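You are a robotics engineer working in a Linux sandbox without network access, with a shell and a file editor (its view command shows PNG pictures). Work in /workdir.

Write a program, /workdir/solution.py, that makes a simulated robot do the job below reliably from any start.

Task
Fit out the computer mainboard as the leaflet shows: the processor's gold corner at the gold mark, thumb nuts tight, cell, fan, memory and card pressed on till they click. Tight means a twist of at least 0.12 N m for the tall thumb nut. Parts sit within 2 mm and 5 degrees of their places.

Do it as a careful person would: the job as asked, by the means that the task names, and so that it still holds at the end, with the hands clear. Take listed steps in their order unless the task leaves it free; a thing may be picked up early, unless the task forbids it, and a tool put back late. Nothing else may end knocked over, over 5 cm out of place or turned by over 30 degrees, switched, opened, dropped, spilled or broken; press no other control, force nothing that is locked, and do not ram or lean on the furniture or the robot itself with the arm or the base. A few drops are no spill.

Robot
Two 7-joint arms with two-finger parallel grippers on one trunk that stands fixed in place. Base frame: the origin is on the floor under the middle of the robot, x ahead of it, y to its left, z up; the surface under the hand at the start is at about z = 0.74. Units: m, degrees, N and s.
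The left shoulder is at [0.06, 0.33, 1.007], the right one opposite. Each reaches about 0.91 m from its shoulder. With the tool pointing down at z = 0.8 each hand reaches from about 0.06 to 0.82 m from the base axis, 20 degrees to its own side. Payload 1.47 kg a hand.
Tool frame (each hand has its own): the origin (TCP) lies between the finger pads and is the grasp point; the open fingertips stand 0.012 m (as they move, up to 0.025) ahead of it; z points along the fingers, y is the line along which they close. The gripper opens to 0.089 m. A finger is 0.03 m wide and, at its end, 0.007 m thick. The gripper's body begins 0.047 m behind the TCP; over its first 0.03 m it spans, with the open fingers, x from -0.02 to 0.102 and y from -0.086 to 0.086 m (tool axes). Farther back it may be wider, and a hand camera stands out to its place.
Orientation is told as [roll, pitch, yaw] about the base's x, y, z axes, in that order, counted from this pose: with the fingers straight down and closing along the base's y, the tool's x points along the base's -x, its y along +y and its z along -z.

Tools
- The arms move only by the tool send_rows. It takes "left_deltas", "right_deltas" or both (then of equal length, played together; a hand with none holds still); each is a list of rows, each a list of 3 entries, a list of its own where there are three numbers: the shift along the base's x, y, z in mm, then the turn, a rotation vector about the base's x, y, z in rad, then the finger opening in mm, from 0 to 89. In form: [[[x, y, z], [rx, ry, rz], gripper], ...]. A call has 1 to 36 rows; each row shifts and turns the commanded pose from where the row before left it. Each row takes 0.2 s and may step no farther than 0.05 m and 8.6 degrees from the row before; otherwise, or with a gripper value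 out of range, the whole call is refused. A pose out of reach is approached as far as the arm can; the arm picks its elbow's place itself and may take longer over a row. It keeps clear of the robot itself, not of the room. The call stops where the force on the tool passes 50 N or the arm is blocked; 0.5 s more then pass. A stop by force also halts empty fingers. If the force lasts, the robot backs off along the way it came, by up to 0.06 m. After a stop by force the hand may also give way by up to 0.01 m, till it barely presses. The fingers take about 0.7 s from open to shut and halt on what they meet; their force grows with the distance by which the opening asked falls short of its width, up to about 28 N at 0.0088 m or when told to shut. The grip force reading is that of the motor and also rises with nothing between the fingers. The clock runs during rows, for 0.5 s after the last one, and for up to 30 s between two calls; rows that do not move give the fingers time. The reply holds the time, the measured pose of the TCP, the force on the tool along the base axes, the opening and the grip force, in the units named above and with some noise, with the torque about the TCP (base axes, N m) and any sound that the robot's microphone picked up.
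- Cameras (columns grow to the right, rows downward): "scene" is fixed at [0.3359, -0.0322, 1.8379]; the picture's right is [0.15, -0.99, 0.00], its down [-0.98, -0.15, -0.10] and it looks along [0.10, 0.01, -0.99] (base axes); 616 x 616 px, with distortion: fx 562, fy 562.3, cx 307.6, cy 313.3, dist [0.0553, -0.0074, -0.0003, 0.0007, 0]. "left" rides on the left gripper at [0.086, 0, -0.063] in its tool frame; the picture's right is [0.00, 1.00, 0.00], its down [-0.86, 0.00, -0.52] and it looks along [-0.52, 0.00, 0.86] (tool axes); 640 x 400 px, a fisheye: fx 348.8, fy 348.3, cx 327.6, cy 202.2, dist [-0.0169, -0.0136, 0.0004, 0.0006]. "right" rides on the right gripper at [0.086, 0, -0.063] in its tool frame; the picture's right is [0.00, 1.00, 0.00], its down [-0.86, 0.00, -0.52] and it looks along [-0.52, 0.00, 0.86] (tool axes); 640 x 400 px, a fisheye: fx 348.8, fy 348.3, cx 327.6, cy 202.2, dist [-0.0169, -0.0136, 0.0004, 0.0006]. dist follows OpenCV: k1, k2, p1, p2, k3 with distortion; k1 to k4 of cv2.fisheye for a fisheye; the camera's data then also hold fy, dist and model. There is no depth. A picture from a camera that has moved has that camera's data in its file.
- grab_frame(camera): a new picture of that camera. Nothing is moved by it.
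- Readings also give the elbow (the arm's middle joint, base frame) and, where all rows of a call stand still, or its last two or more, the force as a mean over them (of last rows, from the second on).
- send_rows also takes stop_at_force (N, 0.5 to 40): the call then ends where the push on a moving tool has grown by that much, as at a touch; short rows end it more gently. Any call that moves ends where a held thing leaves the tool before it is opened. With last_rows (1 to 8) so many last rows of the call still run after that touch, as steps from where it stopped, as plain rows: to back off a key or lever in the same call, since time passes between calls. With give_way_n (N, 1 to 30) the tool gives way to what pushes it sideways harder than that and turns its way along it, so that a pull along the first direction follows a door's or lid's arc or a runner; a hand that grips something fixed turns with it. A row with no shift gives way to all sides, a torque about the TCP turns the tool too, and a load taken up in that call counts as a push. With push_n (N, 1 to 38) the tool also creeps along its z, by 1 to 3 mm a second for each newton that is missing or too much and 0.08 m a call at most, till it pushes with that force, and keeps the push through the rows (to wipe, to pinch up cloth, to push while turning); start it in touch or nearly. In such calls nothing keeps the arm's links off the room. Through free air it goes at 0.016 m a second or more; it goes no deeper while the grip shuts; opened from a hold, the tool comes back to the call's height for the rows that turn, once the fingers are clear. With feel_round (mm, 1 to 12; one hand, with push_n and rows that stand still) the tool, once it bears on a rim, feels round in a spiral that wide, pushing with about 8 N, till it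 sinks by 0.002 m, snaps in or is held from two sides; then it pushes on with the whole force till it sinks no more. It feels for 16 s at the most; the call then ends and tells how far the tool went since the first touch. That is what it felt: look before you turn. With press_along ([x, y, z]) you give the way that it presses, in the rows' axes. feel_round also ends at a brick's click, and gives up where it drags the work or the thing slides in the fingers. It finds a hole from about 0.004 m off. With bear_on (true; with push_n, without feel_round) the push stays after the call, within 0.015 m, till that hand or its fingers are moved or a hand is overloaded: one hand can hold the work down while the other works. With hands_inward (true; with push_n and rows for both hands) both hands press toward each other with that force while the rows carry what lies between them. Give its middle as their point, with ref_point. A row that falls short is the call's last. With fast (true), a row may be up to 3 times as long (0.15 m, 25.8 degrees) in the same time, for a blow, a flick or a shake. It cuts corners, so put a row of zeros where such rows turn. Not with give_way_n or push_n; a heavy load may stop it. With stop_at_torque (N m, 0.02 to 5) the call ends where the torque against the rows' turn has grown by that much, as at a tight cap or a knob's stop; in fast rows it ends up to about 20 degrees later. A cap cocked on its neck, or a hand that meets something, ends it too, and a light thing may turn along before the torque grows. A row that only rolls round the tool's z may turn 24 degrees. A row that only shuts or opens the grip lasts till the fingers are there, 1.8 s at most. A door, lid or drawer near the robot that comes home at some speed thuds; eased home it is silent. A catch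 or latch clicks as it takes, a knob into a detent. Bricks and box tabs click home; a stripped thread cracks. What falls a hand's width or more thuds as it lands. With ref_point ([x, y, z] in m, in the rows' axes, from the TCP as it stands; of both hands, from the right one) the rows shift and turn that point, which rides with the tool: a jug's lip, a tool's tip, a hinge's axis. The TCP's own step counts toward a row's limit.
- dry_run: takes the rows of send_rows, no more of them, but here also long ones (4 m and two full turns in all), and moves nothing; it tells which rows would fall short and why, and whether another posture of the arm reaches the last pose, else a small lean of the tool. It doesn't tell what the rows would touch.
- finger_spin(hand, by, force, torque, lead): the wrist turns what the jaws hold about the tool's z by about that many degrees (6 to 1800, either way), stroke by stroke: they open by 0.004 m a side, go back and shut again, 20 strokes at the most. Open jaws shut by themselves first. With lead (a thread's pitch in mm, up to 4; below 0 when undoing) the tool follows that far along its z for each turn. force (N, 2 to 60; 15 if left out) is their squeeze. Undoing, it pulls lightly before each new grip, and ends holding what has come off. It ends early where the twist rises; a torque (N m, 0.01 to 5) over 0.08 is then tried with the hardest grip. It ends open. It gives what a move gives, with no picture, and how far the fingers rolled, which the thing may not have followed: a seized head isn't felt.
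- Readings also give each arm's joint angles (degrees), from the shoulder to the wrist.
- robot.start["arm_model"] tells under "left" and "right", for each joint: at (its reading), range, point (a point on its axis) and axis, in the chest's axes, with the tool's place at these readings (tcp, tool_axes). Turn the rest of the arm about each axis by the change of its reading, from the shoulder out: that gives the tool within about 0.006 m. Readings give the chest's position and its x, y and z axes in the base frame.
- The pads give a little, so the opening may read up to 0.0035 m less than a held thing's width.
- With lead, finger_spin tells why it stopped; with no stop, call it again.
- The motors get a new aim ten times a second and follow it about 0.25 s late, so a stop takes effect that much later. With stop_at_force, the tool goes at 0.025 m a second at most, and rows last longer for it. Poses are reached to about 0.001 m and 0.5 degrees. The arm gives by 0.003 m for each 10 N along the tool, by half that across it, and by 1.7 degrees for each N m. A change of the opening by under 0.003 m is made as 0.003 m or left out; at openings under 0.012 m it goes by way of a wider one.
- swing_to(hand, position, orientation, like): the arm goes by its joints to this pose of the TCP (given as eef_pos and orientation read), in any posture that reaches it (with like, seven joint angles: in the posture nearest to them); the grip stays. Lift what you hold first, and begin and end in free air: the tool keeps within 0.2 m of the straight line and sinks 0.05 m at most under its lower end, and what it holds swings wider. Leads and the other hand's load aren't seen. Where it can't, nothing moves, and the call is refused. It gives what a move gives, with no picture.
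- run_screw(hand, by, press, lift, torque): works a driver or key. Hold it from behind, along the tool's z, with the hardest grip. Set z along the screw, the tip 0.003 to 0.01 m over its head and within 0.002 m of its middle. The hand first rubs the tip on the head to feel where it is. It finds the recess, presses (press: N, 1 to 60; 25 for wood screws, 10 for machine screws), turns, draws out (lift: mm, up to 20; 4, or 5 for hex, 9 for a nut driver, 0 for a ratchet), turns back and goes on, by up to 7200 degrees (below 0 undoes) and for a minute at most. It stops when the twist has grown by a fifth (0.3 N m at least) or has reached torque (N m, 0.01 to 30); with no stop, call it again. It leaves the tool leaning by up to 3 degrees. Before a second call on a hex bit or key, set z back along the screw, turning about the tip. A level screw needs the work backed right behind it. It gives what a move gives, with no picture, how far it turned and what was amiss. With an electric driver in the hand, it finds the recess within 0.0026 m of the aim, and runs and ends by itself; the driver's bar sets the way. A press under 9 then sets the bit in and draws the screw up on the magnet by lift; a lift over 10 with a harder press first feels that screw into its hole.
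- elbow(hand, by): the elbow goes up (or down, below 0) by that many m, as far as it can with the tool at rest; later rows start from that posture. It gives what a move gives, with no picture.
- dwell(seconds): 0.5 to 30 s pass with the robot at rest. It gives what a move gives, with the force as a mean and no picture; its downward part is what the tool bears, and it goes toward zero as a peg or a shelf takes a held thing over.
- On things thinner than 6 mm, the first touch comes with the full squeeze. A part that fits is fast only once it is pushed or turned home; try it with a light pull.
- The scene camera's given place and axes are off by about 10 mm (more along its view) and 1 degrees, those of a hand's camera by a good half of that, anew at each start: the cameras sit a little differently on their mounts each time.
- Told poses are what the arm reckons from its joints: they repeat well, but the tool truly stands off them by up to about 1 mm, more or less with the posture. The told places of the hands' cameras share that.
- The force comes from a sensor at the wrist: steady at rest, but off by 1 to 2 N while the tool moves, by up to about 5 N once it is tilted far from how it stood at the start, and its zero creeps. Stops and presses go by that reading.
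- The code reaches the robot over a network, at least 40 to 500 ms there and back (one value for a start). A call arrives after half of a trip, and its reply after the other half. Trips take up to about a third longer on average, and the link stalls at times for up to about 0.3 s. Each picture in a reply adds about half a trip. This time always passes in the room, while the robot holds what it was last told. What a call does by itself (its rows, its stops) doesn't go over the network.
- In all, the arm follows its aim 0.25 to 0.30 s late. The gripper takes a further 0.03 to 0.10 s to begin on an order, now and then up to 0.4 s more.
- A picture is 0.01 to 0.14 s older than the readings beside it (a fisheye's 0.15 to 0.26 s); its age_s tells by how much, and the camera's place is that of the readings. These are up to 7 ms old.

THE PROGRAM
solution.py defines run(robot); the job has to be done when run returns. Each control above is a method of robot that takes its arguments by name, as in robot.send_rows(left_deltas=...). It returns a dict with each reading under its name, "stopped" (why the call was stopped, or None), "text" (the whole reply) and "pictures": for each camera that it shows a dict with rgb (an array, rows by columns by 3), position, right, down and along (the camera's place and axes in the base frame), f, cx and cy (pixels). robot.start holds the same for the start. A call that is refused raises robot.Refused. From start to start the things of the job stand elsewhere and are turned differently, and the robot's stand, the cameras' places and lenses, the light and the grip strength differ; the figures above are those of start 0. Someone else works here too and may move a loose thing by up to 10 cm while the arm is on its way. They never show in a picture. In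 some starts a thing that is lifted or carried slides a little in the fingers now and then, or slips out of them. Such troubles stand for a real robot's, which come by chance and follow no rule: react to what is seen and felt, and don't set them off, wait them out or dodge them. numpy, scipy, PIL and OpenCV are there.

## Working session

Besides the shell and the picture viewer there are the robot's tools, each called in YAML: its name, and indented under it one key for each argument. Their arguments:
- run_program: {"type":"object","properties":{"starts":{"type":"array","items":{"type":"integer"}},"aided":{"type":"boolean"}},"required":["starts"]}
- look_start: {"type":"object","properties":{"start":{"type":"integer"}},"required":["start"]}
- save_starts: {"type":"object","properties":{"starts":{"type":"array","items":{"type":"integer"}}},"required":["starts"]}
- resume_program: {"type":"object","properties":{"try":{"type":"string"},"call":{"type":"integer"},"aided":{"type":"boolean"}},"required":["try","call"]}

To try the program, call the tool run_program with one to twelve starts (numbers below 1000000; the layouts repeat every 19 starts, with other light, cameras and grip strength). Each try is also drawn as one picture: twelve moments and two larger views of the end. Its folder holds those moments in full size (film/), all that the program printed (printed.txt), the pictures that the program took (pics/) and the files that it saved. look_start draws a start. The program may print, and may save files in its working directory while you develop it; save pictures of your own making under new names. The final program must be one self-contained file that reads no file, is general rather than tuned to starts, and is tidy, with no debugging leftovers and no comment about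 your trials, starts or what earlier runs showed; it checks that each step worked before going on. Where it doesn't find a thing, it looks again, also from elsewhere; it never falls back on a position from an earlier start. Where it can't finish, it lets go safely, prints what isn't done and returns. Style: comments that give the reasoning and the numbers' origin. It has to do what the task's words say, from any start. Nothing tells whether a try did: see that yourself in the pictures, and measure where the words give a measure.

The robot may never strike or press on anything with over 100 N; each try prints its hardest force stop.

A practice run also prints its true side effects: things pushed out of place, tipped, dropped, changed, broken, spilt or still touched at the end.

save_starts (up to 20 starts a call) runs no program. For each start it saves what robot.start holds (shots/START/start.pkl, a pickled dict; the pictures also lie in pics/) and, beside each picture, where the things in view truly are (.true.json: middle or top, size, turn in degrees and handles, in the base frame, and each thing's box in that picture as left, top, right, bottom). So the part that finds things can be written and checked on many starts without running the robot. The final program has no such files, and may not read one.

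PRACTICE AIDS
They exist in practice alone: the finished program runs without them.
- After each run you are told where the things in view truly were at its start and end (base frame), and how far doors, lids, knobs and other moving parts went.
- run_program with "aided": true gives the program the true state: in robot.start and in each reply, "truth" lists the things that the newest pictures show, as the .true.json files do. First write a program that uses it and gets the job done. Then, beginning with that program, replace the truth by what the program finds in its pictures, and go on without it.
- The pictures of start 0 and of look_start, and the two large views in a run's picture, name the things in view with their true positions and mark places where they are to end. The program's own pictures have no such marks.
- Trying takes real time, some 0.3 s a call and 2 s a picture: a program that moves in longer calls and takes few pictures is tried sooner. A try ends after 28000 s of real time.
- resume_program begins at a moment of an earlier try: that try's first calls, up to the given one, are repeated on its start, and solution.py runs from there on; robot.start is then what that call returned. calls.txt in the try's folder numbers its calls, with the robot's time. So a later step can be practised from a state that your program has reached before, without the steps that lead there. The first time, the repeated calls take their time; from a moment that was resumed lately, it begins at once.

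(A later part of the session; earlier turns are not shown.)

View /tmp/s.png

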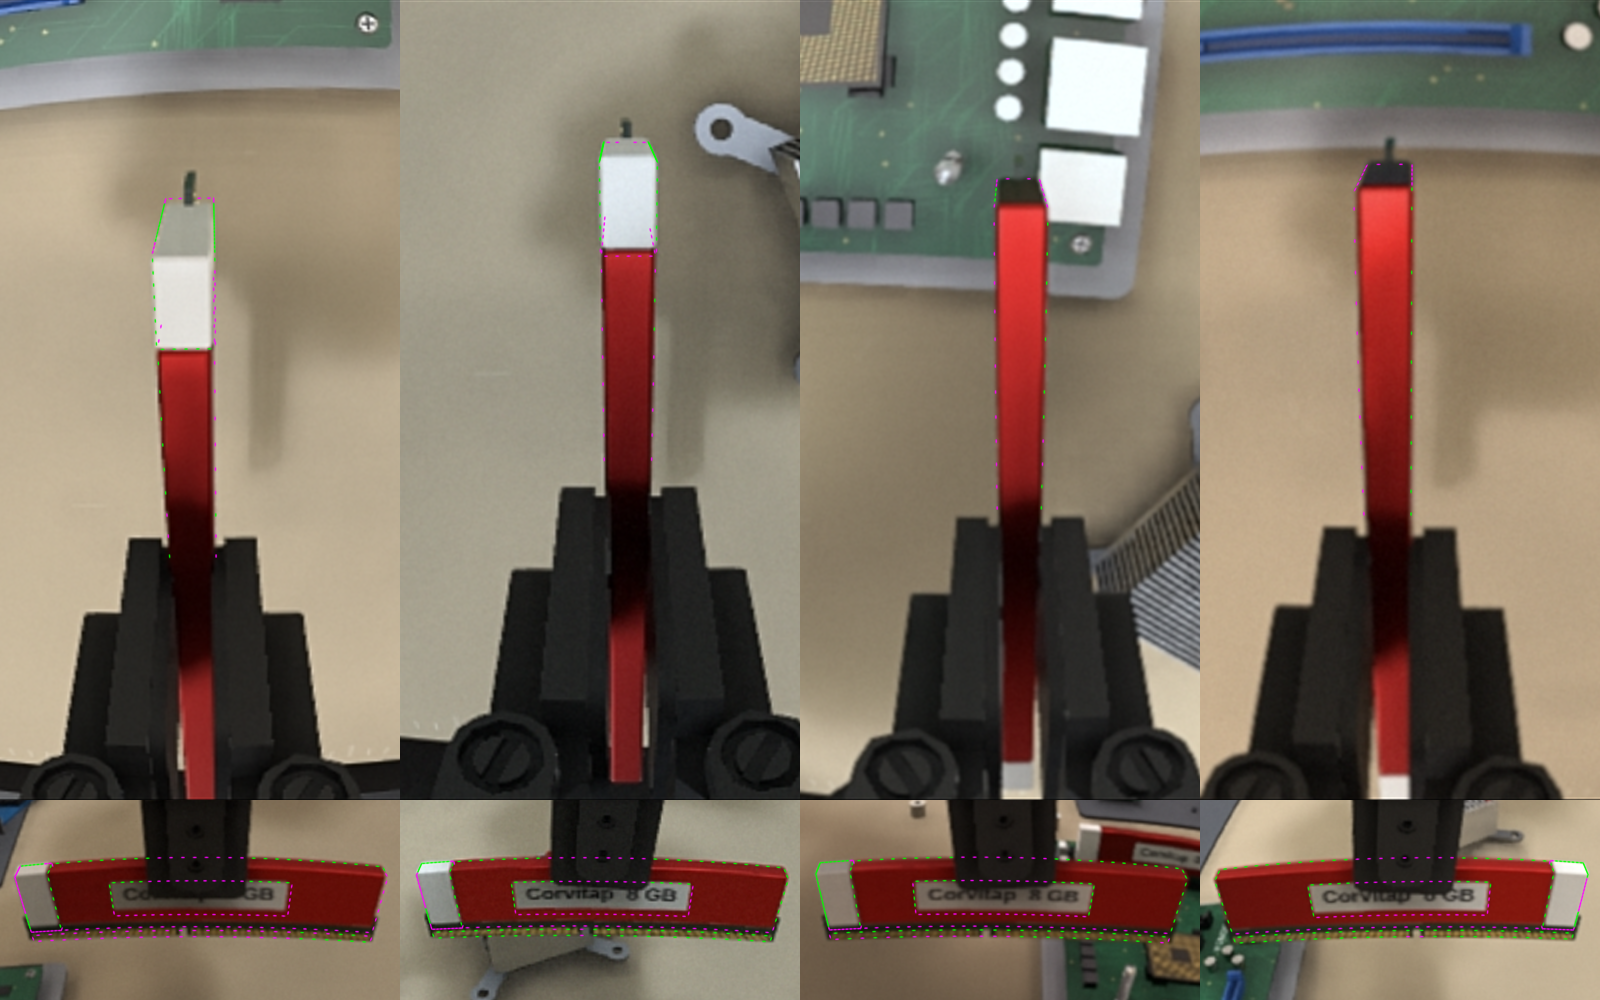

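```bash
cd /workdir && wc -l src/* && cat src/80_job.py
```

```text
    10 src/00_about.py
   130 src/10_geometry.py
   321 src/20_vision.py
   142 src/30_models.py
   277 src/40_arm.py
    92 src/45_calibrate.py
   233 src/50_search.py
   119 src/60_grips.py
   249 src/70_plan.py
   659 src/80_job.py
  2232 total


# ---------------------------------------------------------------------------
# The job
# ---------------------------------------------------------------------------


class Seat:
    """Where the parts of a kind go on the board, and four heights of their foot there: clear of
    all that is in the way, low enough to have entered, where it is let go, and at home.
    A part that is pressed home while it is held gets at most this push (N)."""

    def __init__(self, places, clear, entered, release, home, push=0):
        self.places = [np.array(place, float) for place in places]
        self.clear, self.entered, self.release, self.home, self.push = clear, entered, release, home, push


# In the leaflet's order. The heights come from lowering each part till it touches. The fan clicks
# at about 19 N, a stick at 12 to 19 N and the card at 5 N; from 27 N on, they slide in the fingers.
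SEATS = {
    PROCESSOR: Seat([SOCKET], 8, 6.8, 3.1, 3.1),
    CELL: Seat([HOLDER], 8, 6, 2.2, 1),
    SPACER: Seat(STUDS, 28.5, 20, 4, 0),
    SINK: Seat([SOCKET], 24, 12, 7.4, 7.4),
    NUT: Seat(STUDS, 28.5, 22, 18.7, 13.7),
    FAN: Seat([SOCKET], 49, 44.5, 41, 41, push=30),
    STICK: Seat([(x, 21.4) for x in MEMORY_SLOTS], 15, 10.5, 1, 1, push=21),
    CARD: Seat([(-22, CARD_SLOT)], 12, 5, 0.7, 0.7, push=21),
}

# Big and plain things come first, so that they are blanked out when the small ones are sought.
SEARCH_ORDER = LEAFLET, PEG_MAT, CLIP_MAT, STICK, CARD, FAN, SINK, PROCESSOR, NUT, CELL, SPACER
# Small parts are first sought within this distance of the peg mat, on which they are laid out.
NEAR_PEG_MAT = {PROCESSOR: 120, NUT: 270, CELL: 110, SPACER: 280}
CONVINCING = 8  # the least evidence for a find

# Places for the hand cameras that together cover the table. The fingers hide a part of each
# picture, so when something is missing, the table is looked over again from shifted places.
SURVEY = np.array([(740, 60), (770, 400), (600, 360), (440, 420), (440, 270), (360, 120),
                   (750, -270), (600, -240), (470, -270), (440, -180), (360, -40)])
SURVEY_SHIFTS = np.array([(50, -70), (-60, 70), (0, 0)])
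OVER_THE_BOARD = (-25, 75), (-25, -75), (-100, 0)  # from its middle; they look behind all its tall parts
PERCHES = 4, 16, 24, 34, 46, 58, 72  # heights over the table at which a fallen part may come to rest

# Offsets (mm) at which a part is tried in turn; the seats take a part from about 0.7 mm off.
TRIALS = [(0, 0), (0, 0), (0, 0), *circle(0, 0, 0.9, 4), *circle(0, 0, 1.8, 6)]
ATTEMPTS = 30  # for each part

PITCH = 0.8  # mm a turn; the studs are M5


class Unfinished(Exception):
    """The job can't go on."""


class Job:
    def __init__(self, robot):
        self.scene = Scene()
        self.arms = left, right = Arm(robot, 'left'), Arm(robot, 'right')
        left.partner, right.partner = right, left
        self.free = {kind: list(seat.places) for kind, seat in SEATS.items()}  # the places not yet filled
        self.doubted = []  # finds that a closer look didn't bear out
        self.lost = []  # things to be looked for, each where it was last known to be
        self.upset = set()  # the kinds of which one may have toppled
        self.fumbles = 0  # grips that have failed in a row
        self.board_views = {}  # the board as it looked before the present kind of part was brought to it

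    # -- Getting about --------------------------------------------------------

    def room(self, arm, tools):
        """The least room round the hand and its load at each of these poses."""
        obstacles = np.concatenate([self.scene.solids(), arm.partner.solids_at(arm.partner.pose)])
        return gaps(arm.solids_at(np.asarray(tools)), obstacles).min((1, 2))

    def travel(self, arm, goal):
        """Goes up, swings across at the least height that leaves room all the way, and comes down."""
        ways = []
        for z in np.arange(min(arm.pose[2, 3], goal[2, 3], 1080), 1100, 20):
            start = arm.raised(arm.pose, z)
            first, last = arm.chain.solve([start, arm.raised(goal, z)])
            if np.isfinite(last).all():
                path = np.linspace(np.where(np.isnan(first), arm.joints, first), last, 30)
                ways.append((self.room(arm, arm.chain.forward(path)[0]).min(), start, path))
                if ways[-1][0] > 14:
                    break
        room, start, path = max(ways, key=lambda way: way[0], default=(0, None, None))
        if room > 3 and apart(start, arm.pose)[0] > 1:
            arm.move(start)
        # The robot refuses a swing that strays far from the straight line; a third of it doesn't.
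        if room <= 3 or not (arm.swing(path[-1]) or all(map(arm.swing, path[9::10]))):
            raise Setback(f'the {arm.name} arm has no free way')
        arm.move(goal)

    def park(self, arm):
        if apart(arm.pose, arm.parking)[0] > 10:
            self.travel(arm, arm.parking)

    def look_down(self, x, y, z=1000.0, arm=None):
        """A picture from over this place, or from as near as the arm on that side gets."""
        arm = arm or self.arms[bool(y < 0)]
        self.park(arm.partner)
        arm.jaws = 20.0  # at this opening the fingers hide the least
        # Nearer, the wrist would meet the trunk, and farther to the right, the forearm the wall.
        self.travel(arm, arm.raised(overhead(np.clip(x, 360, 780), np.clip(y, -300, 560), z), 0))
        return arm.look()

    def looks(self, places, z=1000.0, arm=None):
        """Pictures from over those of these places that can be got to, each under its place's number."""
        views = {}
        for number, place in enumerate(places):
            with contextlib.suppress(Setback):
                views[number] = self.look_down(*place, z, arm)
        return views

    # -- Calibrating ----------------------------------------------------------

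    def calibrate(self, arm):
        """Finds the board, and from it how the camera really sits on this hand."""
        side = 1 if arm.name == 'left' else -1
        for x, y in (560, 30 + 40 * side), (660, 30 + 40 * side), (620, 30 - 60 * side), (520, 30 + 160 * side):
            with contextlib.suppress(Setback):
                if self.calibrate_from(arm, self.look_down(x, y, 1080, arm)):
                    return
        raise Unfinished('the mainboard was not found')

    def calibrate_from(self, arm, overview):
        board = board_in(overview)
        if board is None:
            return False
        views, sightings = [overview], [(overview.tool, inv(overview.pose) @ board)]
        arm.camera.mount, board = hand_and_eye(sightings, levelled(board))
        self.scene.board = levelled(board)
        # Turning the tool tells where the camera sits, and shifting it tells how it is turned.
        for yaw, aside in (45, 35), (130, -35), (-130, 35), (-45, -35):
            out = board[:2, 3] + (-25, aside) - arm.chain.shoulder[:2]
            place = arm.chain.shoulder[:2] + out * min(1, 660 / norm(out))
            bearing = np.degrees(np.arctan2(out[1], out[0]))
            with contextlib.suppress(Setback):
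                self.travel(arm, shift(*place, TABLE_Z + TRAY + 95) @ hand(bearing + yaw))
            view = arm.look()
            seen = board_near(view, board, 24)
            if seen is not None:
                views.append(view)
                sightings.append((view.tool, inv(view.pose) @ seen))
                arm.camera.mount, board = hand_and_eye(sightings, board)
        if len(views) < 4:
            return False
        # The pictures tell heights to only about 2 mm; a touch tells them far better.
        too_high = self.touch_table(arm, bare_spots(views, board)) - TABLE_Z
        board, agreement = polish(arm.camera, views, shift(z=too_high) @ levelled(board))
        if agreement > 0.6:
            arm.camera.balance = arm.camera.balance * colour_balance(views, board)
            arm.count_heights_from(too_high)
            self.scene.board = levelled(board)
        return agreement > 0.6

    def touch_table(self, arm, spots):
        """The table's height as this arm reads it."""
        for spot in spots[:30:6]:
            arm.jaws = 0.0
            touching = shift(*spot) @ hand(0) @ shift(z=-tip_z(0))
            self.travel(arm, shift(z=60) @ touching)
            if not arm.steer(shift(z=5) @ touching, pace=3, stop_at_force=5):
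                arm.send(arm.still(12), push_n=4)
            height = arm.pose[2, 3] - tip_z(0)
            arm.move(shift(z=60) @ touching)
            if abs(height - TABLE_Z) < 2.5:  # else something lies there; the cell is the thinnest, at 3.2 mm
                return height
        return TABLE_Z

    # -- Keeping track of things ----------------------------------------------

    def missing(self, kind):
        return (len(self.free[kind]) if kind in SEATS else 1) > len(self.scene.loose(kind))

    def note(self, thing):
        """Adds a find to the scene if it is convincing, and tells whether it is."""
        convincing = thing is not None and thing.evidence > CONVINCING
        if convincing:
            self.scene.things.append(self.scene.settle(thing) if thing.kind in SEATS else thing)
        return convincing

    def find(self, kind, views, areas):
        """Finds one more such thing on the table, in the first of these areas that has one."""
        known = self.scene.known() + [thing for thing in self.doubted if thing.kind is kind]
        rests = kind.fallen if kind in self.upset else kind.rests
        return any(self.note(search(kind, rests, views, self.scene.floor, known, *area)) for area in areas)

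    def look_over_board(self):
        return self.looks(self.scene.board[:2, 3] + OVER_THE_BOARD, arm=self.arms[0])

    def find_propped(self, kind, views, known, centre, radius):
        """Finds such a part at whatever height and slant it has come to rest."""
        return self.note(best_of(search(kind, kind.propped, views, level(TABLE_Z + height), known, centre, radius)
                                 for height in PERCHES))

    def find_on_board(self, kind):
        """Finds such a part on or beside the board, where it is told from the clutter by being new."""
        views = [view.since(self.board_views[number], TABLE_Z + TRAY)
                 for number, view in self.look_over_board().items() if number in self.board_views]
        known = [thing for thing in self.scene.known() + self.doubted if thing.kind is kind]
        return self.find_propped(kind, views, known, place_of(self.scene.board), 190)

    def survey(self, places):
        """Looks the table over from these places, and finds whatever is missing from the scene."""
        views = self.looks(places).values()
        board = place_of(self.scene.board)
        for kind in SEARCH_ORDER:
            areas = [(board + (190, 0, 0), 200)] if kind is LEAFLET else [(board, 700)]
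            if kind in NEAR_PEG_MAT:
                areas[:0] = [(place_of(mat.pose), NEAR_PEG_MAT[kind] + more)
                             for mat in self.scene.loose(PEG_MAT) for more in (0, 150)]
            while self.missing(kind) and self.find(kind, views, areas):
                pass

    def seek(self, thing):
        """Looks for a thing that is no longer where it was, and may have fallen or rolled away."""
        kind, place = thing.kind, thing.middle
        self.upset.add(kind)
        if self.missing(kind) and norm(place[:2] - self.scene.board[:2, 3]) < 170:
            self.find_on_board(kind)
        if self.missing(kind):
            views = self.looks(place[:2] + [(-20, 50), (-20, -50)], 980).values()
            if not self.find(kind, views, [(place, 60), (place, 150), (place, 260)]):
                known = [thing for thing in self.scene.known() + self.doubted if thing.kind in (kind, MAINBOARD)]
                self.find_propped(kind, views, known, place, 100)

    def close_ups(self, arm, tool):
        """Pictures from beside this grip and from over it, where the hand then stays."""
        self.park(arm.partner)
        hover = shift(z=HOVER) @ tool
        beside = (tool @ shift(*aside, -70) for aside in ((0, 45), (0, -45), (30, 0), (-30, 0)))
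        free = (pose for pose in beside if arm.reaches(pose)[0] and self.room(arm, [pose])[0] > 10)
        self.travel(arm, next(free, hover))
        views = [arm.look()]
        arm.move(shift(z=max(0, arm.aim[2, 3] - hover[2, 3])) @ hover, hover)
        return views + [arm.look()]

    def examine(self, arm, thing, tool):
        """Looks closely at the thing that is to be taken with this grip, and returns it as it really lies."""
        kind, views = thing.kind, self.close_ups(arm, tool)
        self.scene.things.remove(thing)
        known, floor, rests = self.scene.known(), self.scene.floor, kind.fallen if thing.rest.flat else kind.rests
        # What lies awkwardly shows differently from each side, so the pictures of it are gathered.
        older = thing.views if thing.looks or thing.rest.flat else []
        if thing.rest.propped:
            others = [other for other in known if other.kind is kind]
            seen = search(kind, kind.propped, views, level(thing.foot[2]), others, thing.foot, CLOSE_BY, thing, older)
        else:
            seen = search(kind, rests, views, floor, known, thing.foot, CLOSE_BY, thing, older)
        lately = share([matches(v, kind.shape, inv(v.pose) @ seen.pose) for v in seen.views[:2]]) if seen else 0
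        if lately < 0.6:
            # Someone may have moved it, by 100 mm at the most.
            far = search(kind, rests, views, floor, known, thing.foot, 130)
            moved = far and far.share > max(0.55, lately) and not (seen and alike(far, seen))
            seen = far if moved else seen if lately > 0.8 * kind.share else None
        if not seen:
            self.doubted.append(thing)
            self.lost.append(thing)
            raise Setback(f'the {kind.name} is not where it was')
        seen.looks = thing.looks + 1
        self.scene.things.append(self.scene.settle(seen))
        return seen

    def sight_board(self, arm, view):
        """Brings the board's pose up to date from this picture."""
        bare = view.without(self.scene.fitted() + ([arm.held] if arm.load else []))
        board = levelled(self.scene.board)
        seen, agreement = refine(BOARD, [bare], board, [5, 5, 0.5, 0.1, 0.1, 3], (10, 6, 4, 3, 2))
        if agreement < 0.4:
            seen = board_near(bare, board, 110)
            if seen is None:
                raise Setback('the mainboard does not show where it was')
        self.scene.board = seen

    def sight_load(self, arm, own, foreign=None):
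        """Brings the held thing's pose in the hand up to date, from this hand's picture and perhaps
< truncated lines 290-369 >
... has first to be looked at closely."""
        arm, arm.jaws, first, last = nudge_for(self.scene, self.arms, thing)
        if not thing.looks:
            self.examine(arm, thing, first)
            return
        self.park(arm.partner)
        self.travel(arm, shift(z=HOVER) @ first)
        self.scene.things.remove(thing)
        self.scene.snags.append(first)
        self.lost.append(thing)
        self.fumbles = 0
        if not arm.steer(first, pace=2, stop_at_force=4):
            arm.steer(last, pace=1.5, stop_at_force=5)
        arm.move(shift(*2 * unit(place_of(first) - place_of(last))) @ arm.pose, shift(z=HOVER) @ arm.pose, pace=10)

    def pick_up(self, thing, plan):
        arm, grip, kind = plan.arm, plan.grip, thing.kind
        arm.jaws = grip.open
        seen = self.examine(arm, thing, plan.start @ grip.pose)
        part = Thing(kind, kind.aligned(seen.pose, plan.start))
        distance, angle = apart(part.pose, plan.start)
        obstacles = self.scene.solids(but=seen)
        free = np.isfinite(effort(arm, np.array([part.pose @ grip.pose]), gripper(grip.open, grip.width), obstacles)[0])
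        if not free and distance < min(seen.looks, 3) and angle < 8 * min(seen.looks, 2):
            part.pose = plan.start  # in a tight place, the planned grip is as good as the picture
        elif not free or distance > 8 or angle > 15:
            self.fumbles += seen.looks > 2
            raise Setback(f'the {kind.name} lies otherwise than it seemed')
        self.scene.things.remove(seen)
        tool = part.pose @ grip.pose
        blocked = arm.steer(shift(z=HOVER - 10) @ tool) or arm.steer(shift(z=8) @ tool, pace=3, stop_at_force=5)
        # Round the cell's pedestal there is nothing to touch, so the fingertips go to its foot by the
        # readings. Any lower, they would land on its holder's rim and drop it in from too high.
        perched = kind is CELL and not seen.rest.flat
        if not blocked and arm.steer(shift(z=-0.3 if perched else -1.5 * grip.feel) @ tool, pace=0.6, stop_at_force=3):
            blocked = arm.pose[2, 3] > tool[2, 3] + 3
            arm.move(shift(z=0.5) @ arm.pose)
        elif not blocked and perched and arm.pose[2, 3] > tool[2, 3] - 0.4:
            arm.steer(shift(z=-0.6) @ arm.pose, stop_at_force=3)
        # No part weighs more than 2 N, so one that holds the hand back is caught on something.
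        if blocked or not arm.take_hold(part, grip) or arm.move(shift(z=20) @ arm.aim, pace=4, stop_at_force=10):
            arm.release(grip.open)
            arm.move(shift(z=HOVER) @ tool)
            self.scene.snags.append(tool)
            self.lost.append(seen)
            self.fumbles += 1
            raise Setback(f'the fingers did not get hold of the {kind.name}')
        self.fumbles = 0
        arm.move(shift(z=HOVER - 20) @ arm.aim)

    def hand_over(self, giver, hold, given, taken):
        kind, taker = giver.load.kind, giver.partner
        self.travel(giver, given @ inv(giver.load.pose))
        self.sight_load(giver, giver.look())
        taker.jaws = hold.open
        tool = kind.aligned(giver.held.pose, taken) @ hold.pose
        self.travel(taker, tool @ shift(z=-80))
        taker.move(tool @ shift(z=-30))
        part = Thing(kind, kind.aligned(self.sight_load(giver, giver.look(), taker.look()), taken))
        tool = part.pose @ hold.pose
        taker.steer(tool @ shift(z=-20))
        if taker.steer(tool, pace=1.5, stop_at_force=5) or not taker.take_hold(part, hold):
            taker.set_jaws(hold.open)
            raise Setback(f'the {taker.name} hand did not get hold of the {kind.name}')
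        giver.release(giver.grip.open)
        giver.move(giver.aim @ shift(z=-30), pace=10)
        self.sight_load(taker, taker.look(), giver.look())
        giver.move(giver.aim @ shift(z=-50))
        self.park(giver)

    def put_down(self, arm, goal):
        """Lays the held thing on the table at this pose."""
        self.park(arm.partner)
        self.travel(arm, shift(z=HOVER) @ goal @ inv(arm.load.pose))
        self.sight_load(arm, arm.look())
        tool = goal @ inv(arm.load.pose)
        if not arm.steer(shift(z=8) @ tool, pace=3, stop_at_force=5):
            arm.steer(shift(z=-4) @ tool, pace=0.7, stop_at_force=3)
        self.lost.append(arm.held)  # it may yet roll or topple
        arm.leave(arm.grip.open)

    # -- Fitting a part -------------------------------------------------------

    def insert(self, arm, place):
        """Lowers the held part into its seat, given as a pose on the board, and lets go."""
        kind = arm.load.kind
        seat = SEATS[kind]

        def tool(height, offset=(0, 0)):
            return self.scene.board @ shift(*offset, height - place[2, 3]) @ place @ inv(arm.load.pose)

        def foot():
            return (inv(self.scene.board) @ arm.held.pose)[2, 3]

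        def sight():
            view = arm.look()
            self.sight_board(arm, view)
            self.sight_load(arm, view)

        doubtful = kind is STICK  # it is so long that a degree of tilt, which one camera misses, jams it
        for trial, offset in enumerate(TRIALS):
            if doubtful:
                self.show_load(arm)
                if trial and self.room_for_hand(arm, tool(seat.release)) < -1.5:
                    raise Setback(f'the {kind.name} has slid too far in the fingers')
            if doubtful or not trial:
                self.travel(arm, tool(seat.clear + 25))
                sight()
            arm.move(tool(seat.clear + 12))
            arm.steer(tool(seat.clear + 7))
            sight()
            if not arm.reaches(tool(seat.release))[0]:
                raise Setback(f'the {kind.name} sits in the fingers so that the arm falls short')
            arm.steer(tool(seat.clear + 3, offset))
            arm.steer(tool(seat.clear, offset))
            arm.steer(tool((seat.entered if seat.push else seat.release) - 1, offset), pace=0.7, stop_at_force=4)
            entered = foot() < seat.entered
            if entered and (not seat.push or arm.press(seat.push)):
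                arm.leave(arm.grip.release)
                return
            arm.move(shift(z=seat.clear + 3 - foot()) @ arm.pose, pace=3)
            doubtful = entered or trial % 4 == 1
        raise Setback(f'the {kind.name} does not go in')

    def room_for_hand(self, arm, tool):
        return gaps(solids(tool, gripper(arm.opening)), self.scene.solids()).min()

    def press_cell(self, arm, home):
        """The fingers that hold the cell land on its holder, so it is pressed with their tips
        afterwards. Tells whether it has clicked."""
        ways = choices([arm], CELL, [self.scene.board @ home], FINGERTIPS, self.scene.solids())
        if not ways:
            return False
        (_, grip), (_, cell) = min(ways.items(), key=lambda way: way[1][0])
        arm.jaws, clicks = 0.0, arm.clicks
        with contextlib.suppress(Setback):
            self.travel(arm, shift(z=20) @ cell @ grip.pose)
            arm.steer(shift(z=4) @ cell @ grip.pose, pace=3, stop_at_force=5)
            arm.press(27)  # it clicks at about 20 N
            arm.move(shift(z=HOVER) @ cell @ grip.pose)
        return arm.clicks > clicks

    def stroke_for(self, nut):
        """The arm and the tool's poses, 7.5 degrees apart and clockwise, for the best stroke at this nut."""
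        best = np.inf, None, None, None
        turns = np.array([turn(z=-angle) for angle in np.arange(0, 360, 7.5)])
        for arm, grip in itertools.product(self.arms, (grip for grip in GRIPS[NUT] if grip.use == FIT)):
            tools = nut @ turns @ grip.pose
            cost = effort(arm, tools, gripper(grip.open, grip.width), self.scene.solids())
            for first, count in itertools.product(range(len(turns)), (29, 23, 17, 13, 9, 6)):
                run = (first + np.arange(count)) % len(turns)
                total = cost[run].max() + grip.cost + 60 / count + (arm.pose[2, 3] > 950)
                if total < best[0]:
                    best = total, arm, grip, tools[run]
        if best[1] is None:
            raise Unfinished('neither hand can turn the thumb nut')
        return best[1:]

    def tighten(self, home):
        """Runs the nut down its stud and tightens it. The fingers stay at the height of its home."""
        arm, grip, tools = self.stroke_for(self.scene.board @ home)
        self.park(arm.partner)
        arm.jaws = grip.open
        before = self.scene.board
        self.travel(arm, shift(z=30) @ tools[0])
        self.sight_board(arm, arm.look())
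        tools = self.scene.board @ inv(before) @ tools
        arm.steer(shift(z=19) @ tools[0])
        try:
            return not arm.steer(tools[0], pace=1.5, stop_at_force=5) and self.run_down(arm, grip, tools)
        finally:
            arm.release(grip.open)
            arm.move(shift(z=HOVER) @ arm.pose)

    def run_down(self, arm, grip, tools):
        """Turns the nut stroke by stroke, and tells whether the twist has stopped three in a row."""
        upright = tools[0, 2, 2] < -0.999
        turned, stops = 0.0, 0
        while turned < 9 * 360:  # its 5 mm take a little over 6 turns
            arm.set_jaws(grip.shut)
            if abs(arm.opening - grip.width) > 3.5:
                return False
            # The twist is asked with a margin, and slowly, as the arm follows its stop 0.25 s late.
            pace = 3 if stops else 7.5 if not upright else 22.5 if turned < 5 * 360 else 15
            angle = min(7.5 * (len(tools) - 1), 35 * pace)
            start, axis = arm.pose, arm.aim if upright else arm.aim @ inv(grip.pose) @ shift(z=40)
            sinking = angle / 360 * PITCH
            stopped = arm.orbit(axis, -angle, -sinking, pace, stop_at_torque=0.2 if stops else 0.1)
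            stops = stops + 1 if stopped else 0
            if stops == 3:
                return True
            if stopped:
                angle = (yaw_of(start) - yaw_of(arm.pose) + 20) % 360 - 20
            turned += angle
            arm.set_jaws(grip.open)
            arm.orbit(arm.aim if upright else axis, angle, sinking, 22.5 if upright else 7.5)
            if stopped or apart(arm.pose, tools[0])[0] > 1.2:
                arm.steer(tools[0])
        return False

    def shows_at_home(self, arm, kind, home):
        """Whether the part shows at home, from where the hand is or else from above."""
        x, y, _ = place_of(self.scene.board @ home)
        for look in arm.look, lambda: self.look_down(x - 30, y, 960, arm):
            with contextlib.suppress(Setback):
                view = look()
                self.sight_board(arm, view)
                wanted = self.scene.board @ home
                pose, agreement = refine(kind.shape, [view], wanted, [1.5, 1.5, 1, 1, 1, 2])
                distance, angle = apart(kind.aligned(pose, wanted), wanted)
                # A processor that rides on its socket's rim also fits fairly well, but better when tilted.
                tilts = [turn(z=side) @ shift(1.5, 0, 1.2) @ turn(y=-4) @ turn(z=-side) for side in ALL_ROUND]
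                riding = max((refine(kind.shape, [view], wanted @ tilt, [1.5, 1.5, 1, 4, 4, 2])[1]
                              for tilt in tilts if kind is PROCESSOR), default=0)
                if agreement > max(0.4, riding - 0.05) and distance < 2 and angle < 5:
                    return True
        return False

    def secure(self, arm, kind, home):
        """Does what is left to do to a part that has been let go in its seat, and tells whether it
        is fast there. A click or the twist tells that; otherwise a picture has to."""
        if kind is CELL:
            return self.press_cell(arm, home)
        for _ in range(3 if kind is NUT else 0):
            with contextlib.suppress(Setback):
                if self.tighten(home):
                    return True
        return bool(SEATS[kind].push) or self.shows_at_home(arm, kind, home)

    def attempt(self, kind):
        """Fits one more part of this kind and says so, or, if none lies well for that, shifts one."""
        thing, plan = self.choose(kind)
        if not plan:
            self.nudge(thing)
            return False
        self.pick_up(thing, plan)
        arm, place = plan.arm, inv(self.scene.board) @ plan.goal
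        if plan.handover:
            self.hand_over(arm, *plan.handover)
            arm = arm.partner
        if not plan.final:
            self.put_down(arm, plan.goal)
            return False
        self.insert(arm, place)
        home = shift(z=SEATS[kind].home - place[2, 3]) @ place
        if not self.secure(arm, kind, home):
            self.lost.append(Thing(kind, self.scene.board @ home))
            raise Setback(f'the {kind.name} has not stayed in its place')
        self.scene.mounted.append((kind, home))
        self.free[kind] = [free for free in self.free[kind] if norm(free - place[:2, 3]) > 3]
        return True

    def free_hands(self):
        """Draws the hands apart, and lays down what they hold."""
        if apart(*(arm.pose for arm in self.arms))[0] < 150:
            for arm in sorted(self.arms, key=lambda arm: bool(arm.load)):
                arm.move(arm.pose @ shift(z=-60), pace=15)
        for arm in self.arms:
            if arm.load:
                self.put_down(arm, resting_place(self.scene, arm))

    def fit(self, kind):
        """Fits one more part of this kind, whatever goes wrong on the way."""
        for _ in range(ATTEMPTS):
            try:
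                self.free_hands()
                while self.lost:
                    self.seek(self.lost.pop())
                if self.attempt(kind):
                    return
            except Setback as setback:
                print(f'{setback}; trying again')
                if isinstance(setback, Slipped):
                    self.lost.append(setback.thing)
        raise Unfinished(f'the {kind.name} could not be fitted')

    def work(self):
        for arm in reversed(self.arms):
            self.calibrate(arm)
        self.survey(SURVEY)
        for mat in self.scene.loose(CLIP_MAT):  # its outline is the same from both ends; the sticks tell them apart
            if sum(apply(inv(mat.pose), stick.middle)[0] for stick in self.scene.loose(STICK)) < 0:
                mat.pose = mat.pose @ turn(z=180)
        for kind in SEATS:
            self.board_views = self.look_over_board()
            while self.free[kind]:
                self.fit(kind)

    def withdraw(self):
        for arm in 2 * self.arms:  # twice, as one arm may bar the other's way
            with contextlib.suppress(Setback):
                self.free_hands()
                self.park(arm)


def run(robot):
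    job = Job(robot)
    try:
        job.work()
    except Unfinished as reason:
        undone = ', '.join(f'{len(free)} x {kind.name}' for kind, free in job.free.items() if free)
        print(f'Stopped, as {reason}. Not done: {undone}')
    job.withdraw()
```

```bash
cd /workdir && sed -n 280,375p src/80_job.py
```

```text
        shape, pads = arm.load.kind.shape, shift(z=tip_z(arm.grip.width) - 4)
        foreign = foreign and foreign.without([arm], 0)

        def fit(x, z, pitch):
            def in_tool(change):
                return pads @ step(change[:6] + (x, 0, z, 0, pitch, 0)) @ inv(pads) @ arm.load.pose

            def from_beside(change):
                return inv(foreign.pose) @ shift(*change[6:]) @ arm.pose @ in_tool(change)

            sightings = [(own, shape, lambda change: inv(arm.camera.mount) @ in_tool(change))]
            if foreign:
                sightings.append((foreign, shape, from_beside))
            # The pads leave the thing free to slide and turn only in their own plane.
            change, counts = adjust(sightings, [1.5, 0.3, 2 if foreign else 0.7, 0.4, 2, 0.4, 0.8, 0.8, 0.8])
            return share(counts) - 0.03 * any((x, z, pitch)), in_tool(change), shift(*change[6:])

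        # One picture can't tell a slide along the fingers from one across them; two can, even a long one.
        slides = [(0, 0, 0), *(5 * np.eye(3)), *(-5 * np.eye(3))] if foreign else [(0, 0, 0)]
        if arm.load.kind in (PROCESSOR, CELL):  # so little of these is held that they pivot easily
            slides += [(0, 0, -7), (0, 0, 7)]
        _, arm.load.pose, mismatch = max((fit(*slide) for slide in slides), key=lambda found: found[0])
        return mismatch @ arm.held.pose

    def show_load(self, arm):
        """Holds the part upright before the other hand's camera, which sees from the side how it sits."""
        helper, side = arm.partner, 1 if arm.name == 'right' else -1
        tool = turn(z=-yaw_of(inv(arm.load.pose))) @ inv(arm.load.pose)
        tool[:3, 3] = 450, -30 * side, 865
        self.travel(arm, tool)
        helper.jaws = 20.0
        self.travel(helper, shift(450, 95 * side, 840) @ hand(-90 * side, 65))
        self.sight_load(arm, arm.look(), helper.look())
        helper.move(helper.aim @ shift(z=-40))
        self.park(helper)

    # -- Taking a part --------------------------------------------------------

    def easiest(self, things, only_aside=False):
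        """Of these parts the one with the easiest plan, and that plan, or None."""
        best = None
        for thing in things:
            places = np.array([shift(*place, SEATS[thing.kind].release) for place in self.free[thing.kind]])
            plan = plan_for(self.scene, self.arms, thing, places, only_aside)
            if plan and (not best or plan.cost < best[1].cost):
                best = thing, plan
            if best and best[1].cost < DETOUR:
                break
        return best

    def choose(self, kind):
        """The part of this kind that is easiest to fit, or else one that is in its way, and its
        plan. Without a plan, the part is to be nudged."""
        for again, offset in enumerate([None, *SURVEY_SHIFTS]):
            if again:
                # What can't even be nudged may be a false find, so at first it is passed over.
                self.doubted = self.doubted + self.scene.loose(kind) if again == 1 else []
                self.scene.things = [thing for thing in self.scene.things if thing.kind is not kind]
                if kind in self.upset:
                    self.find_on_board(kind)
                if self.missing(kind):
                    self.survey(SURVEY + offset)
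            parts = self.scene.loose(kind)
            best = self.easiest(parts)
            if best and self.fumbles < 3:
                return best
            for part in [best[0]] if best else parts:
                if nudge_for(self.scene, self.arms, part):
                    return part, None
            neighbours = [thing for thing in self.scene.things if self.free.get(thing.kind) and thing.kind is not kind
                          and any(gaps(thing.solids, part.solids).min() < 35 for part in parts)]
            best = best or self.easiest(neighbours, only_aside=True)
            if best:
                return best
        raise Unfinished(f'neither hand can take the {kind.name}' if parts else f'no {kind.name} was found')

    def nudge(self, thing):
        """Pushes the thing a little way, unless it has first to be looked at closely."""
        arm, arm.jaws, first, last = nudge_for(self.scene, self.arms, thing)
        if not thing.looks:
            self.examine(arm, thing, first)
            return
        self.park(arm.partner)
        self.travel(arm, shift(z=HOVER) @ first)
        self.scene.things.remove(thing)
        self.scene.snags.append(first)
        self.lost.append(thing)
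        self.fumbles = 0
        if not arm.steer(first, pace=2, stop_at_force=4):
            arm.steer(last, pace=1.5, stop_at_force=5)
        arm.move(shift(*2 * unit(place_of(first) - place_of(last))) @ arm.pose, shift(z=HOVER) @ arm.pose, pace=10)

    def pick_up(self, thing, plan):
        arm, grip, kind = plan.arm, plan.grip, thing.kind
        arm.jaws = grip.open
        seen = self.examine(arm, thing, plan.start @ grip.pose)
```

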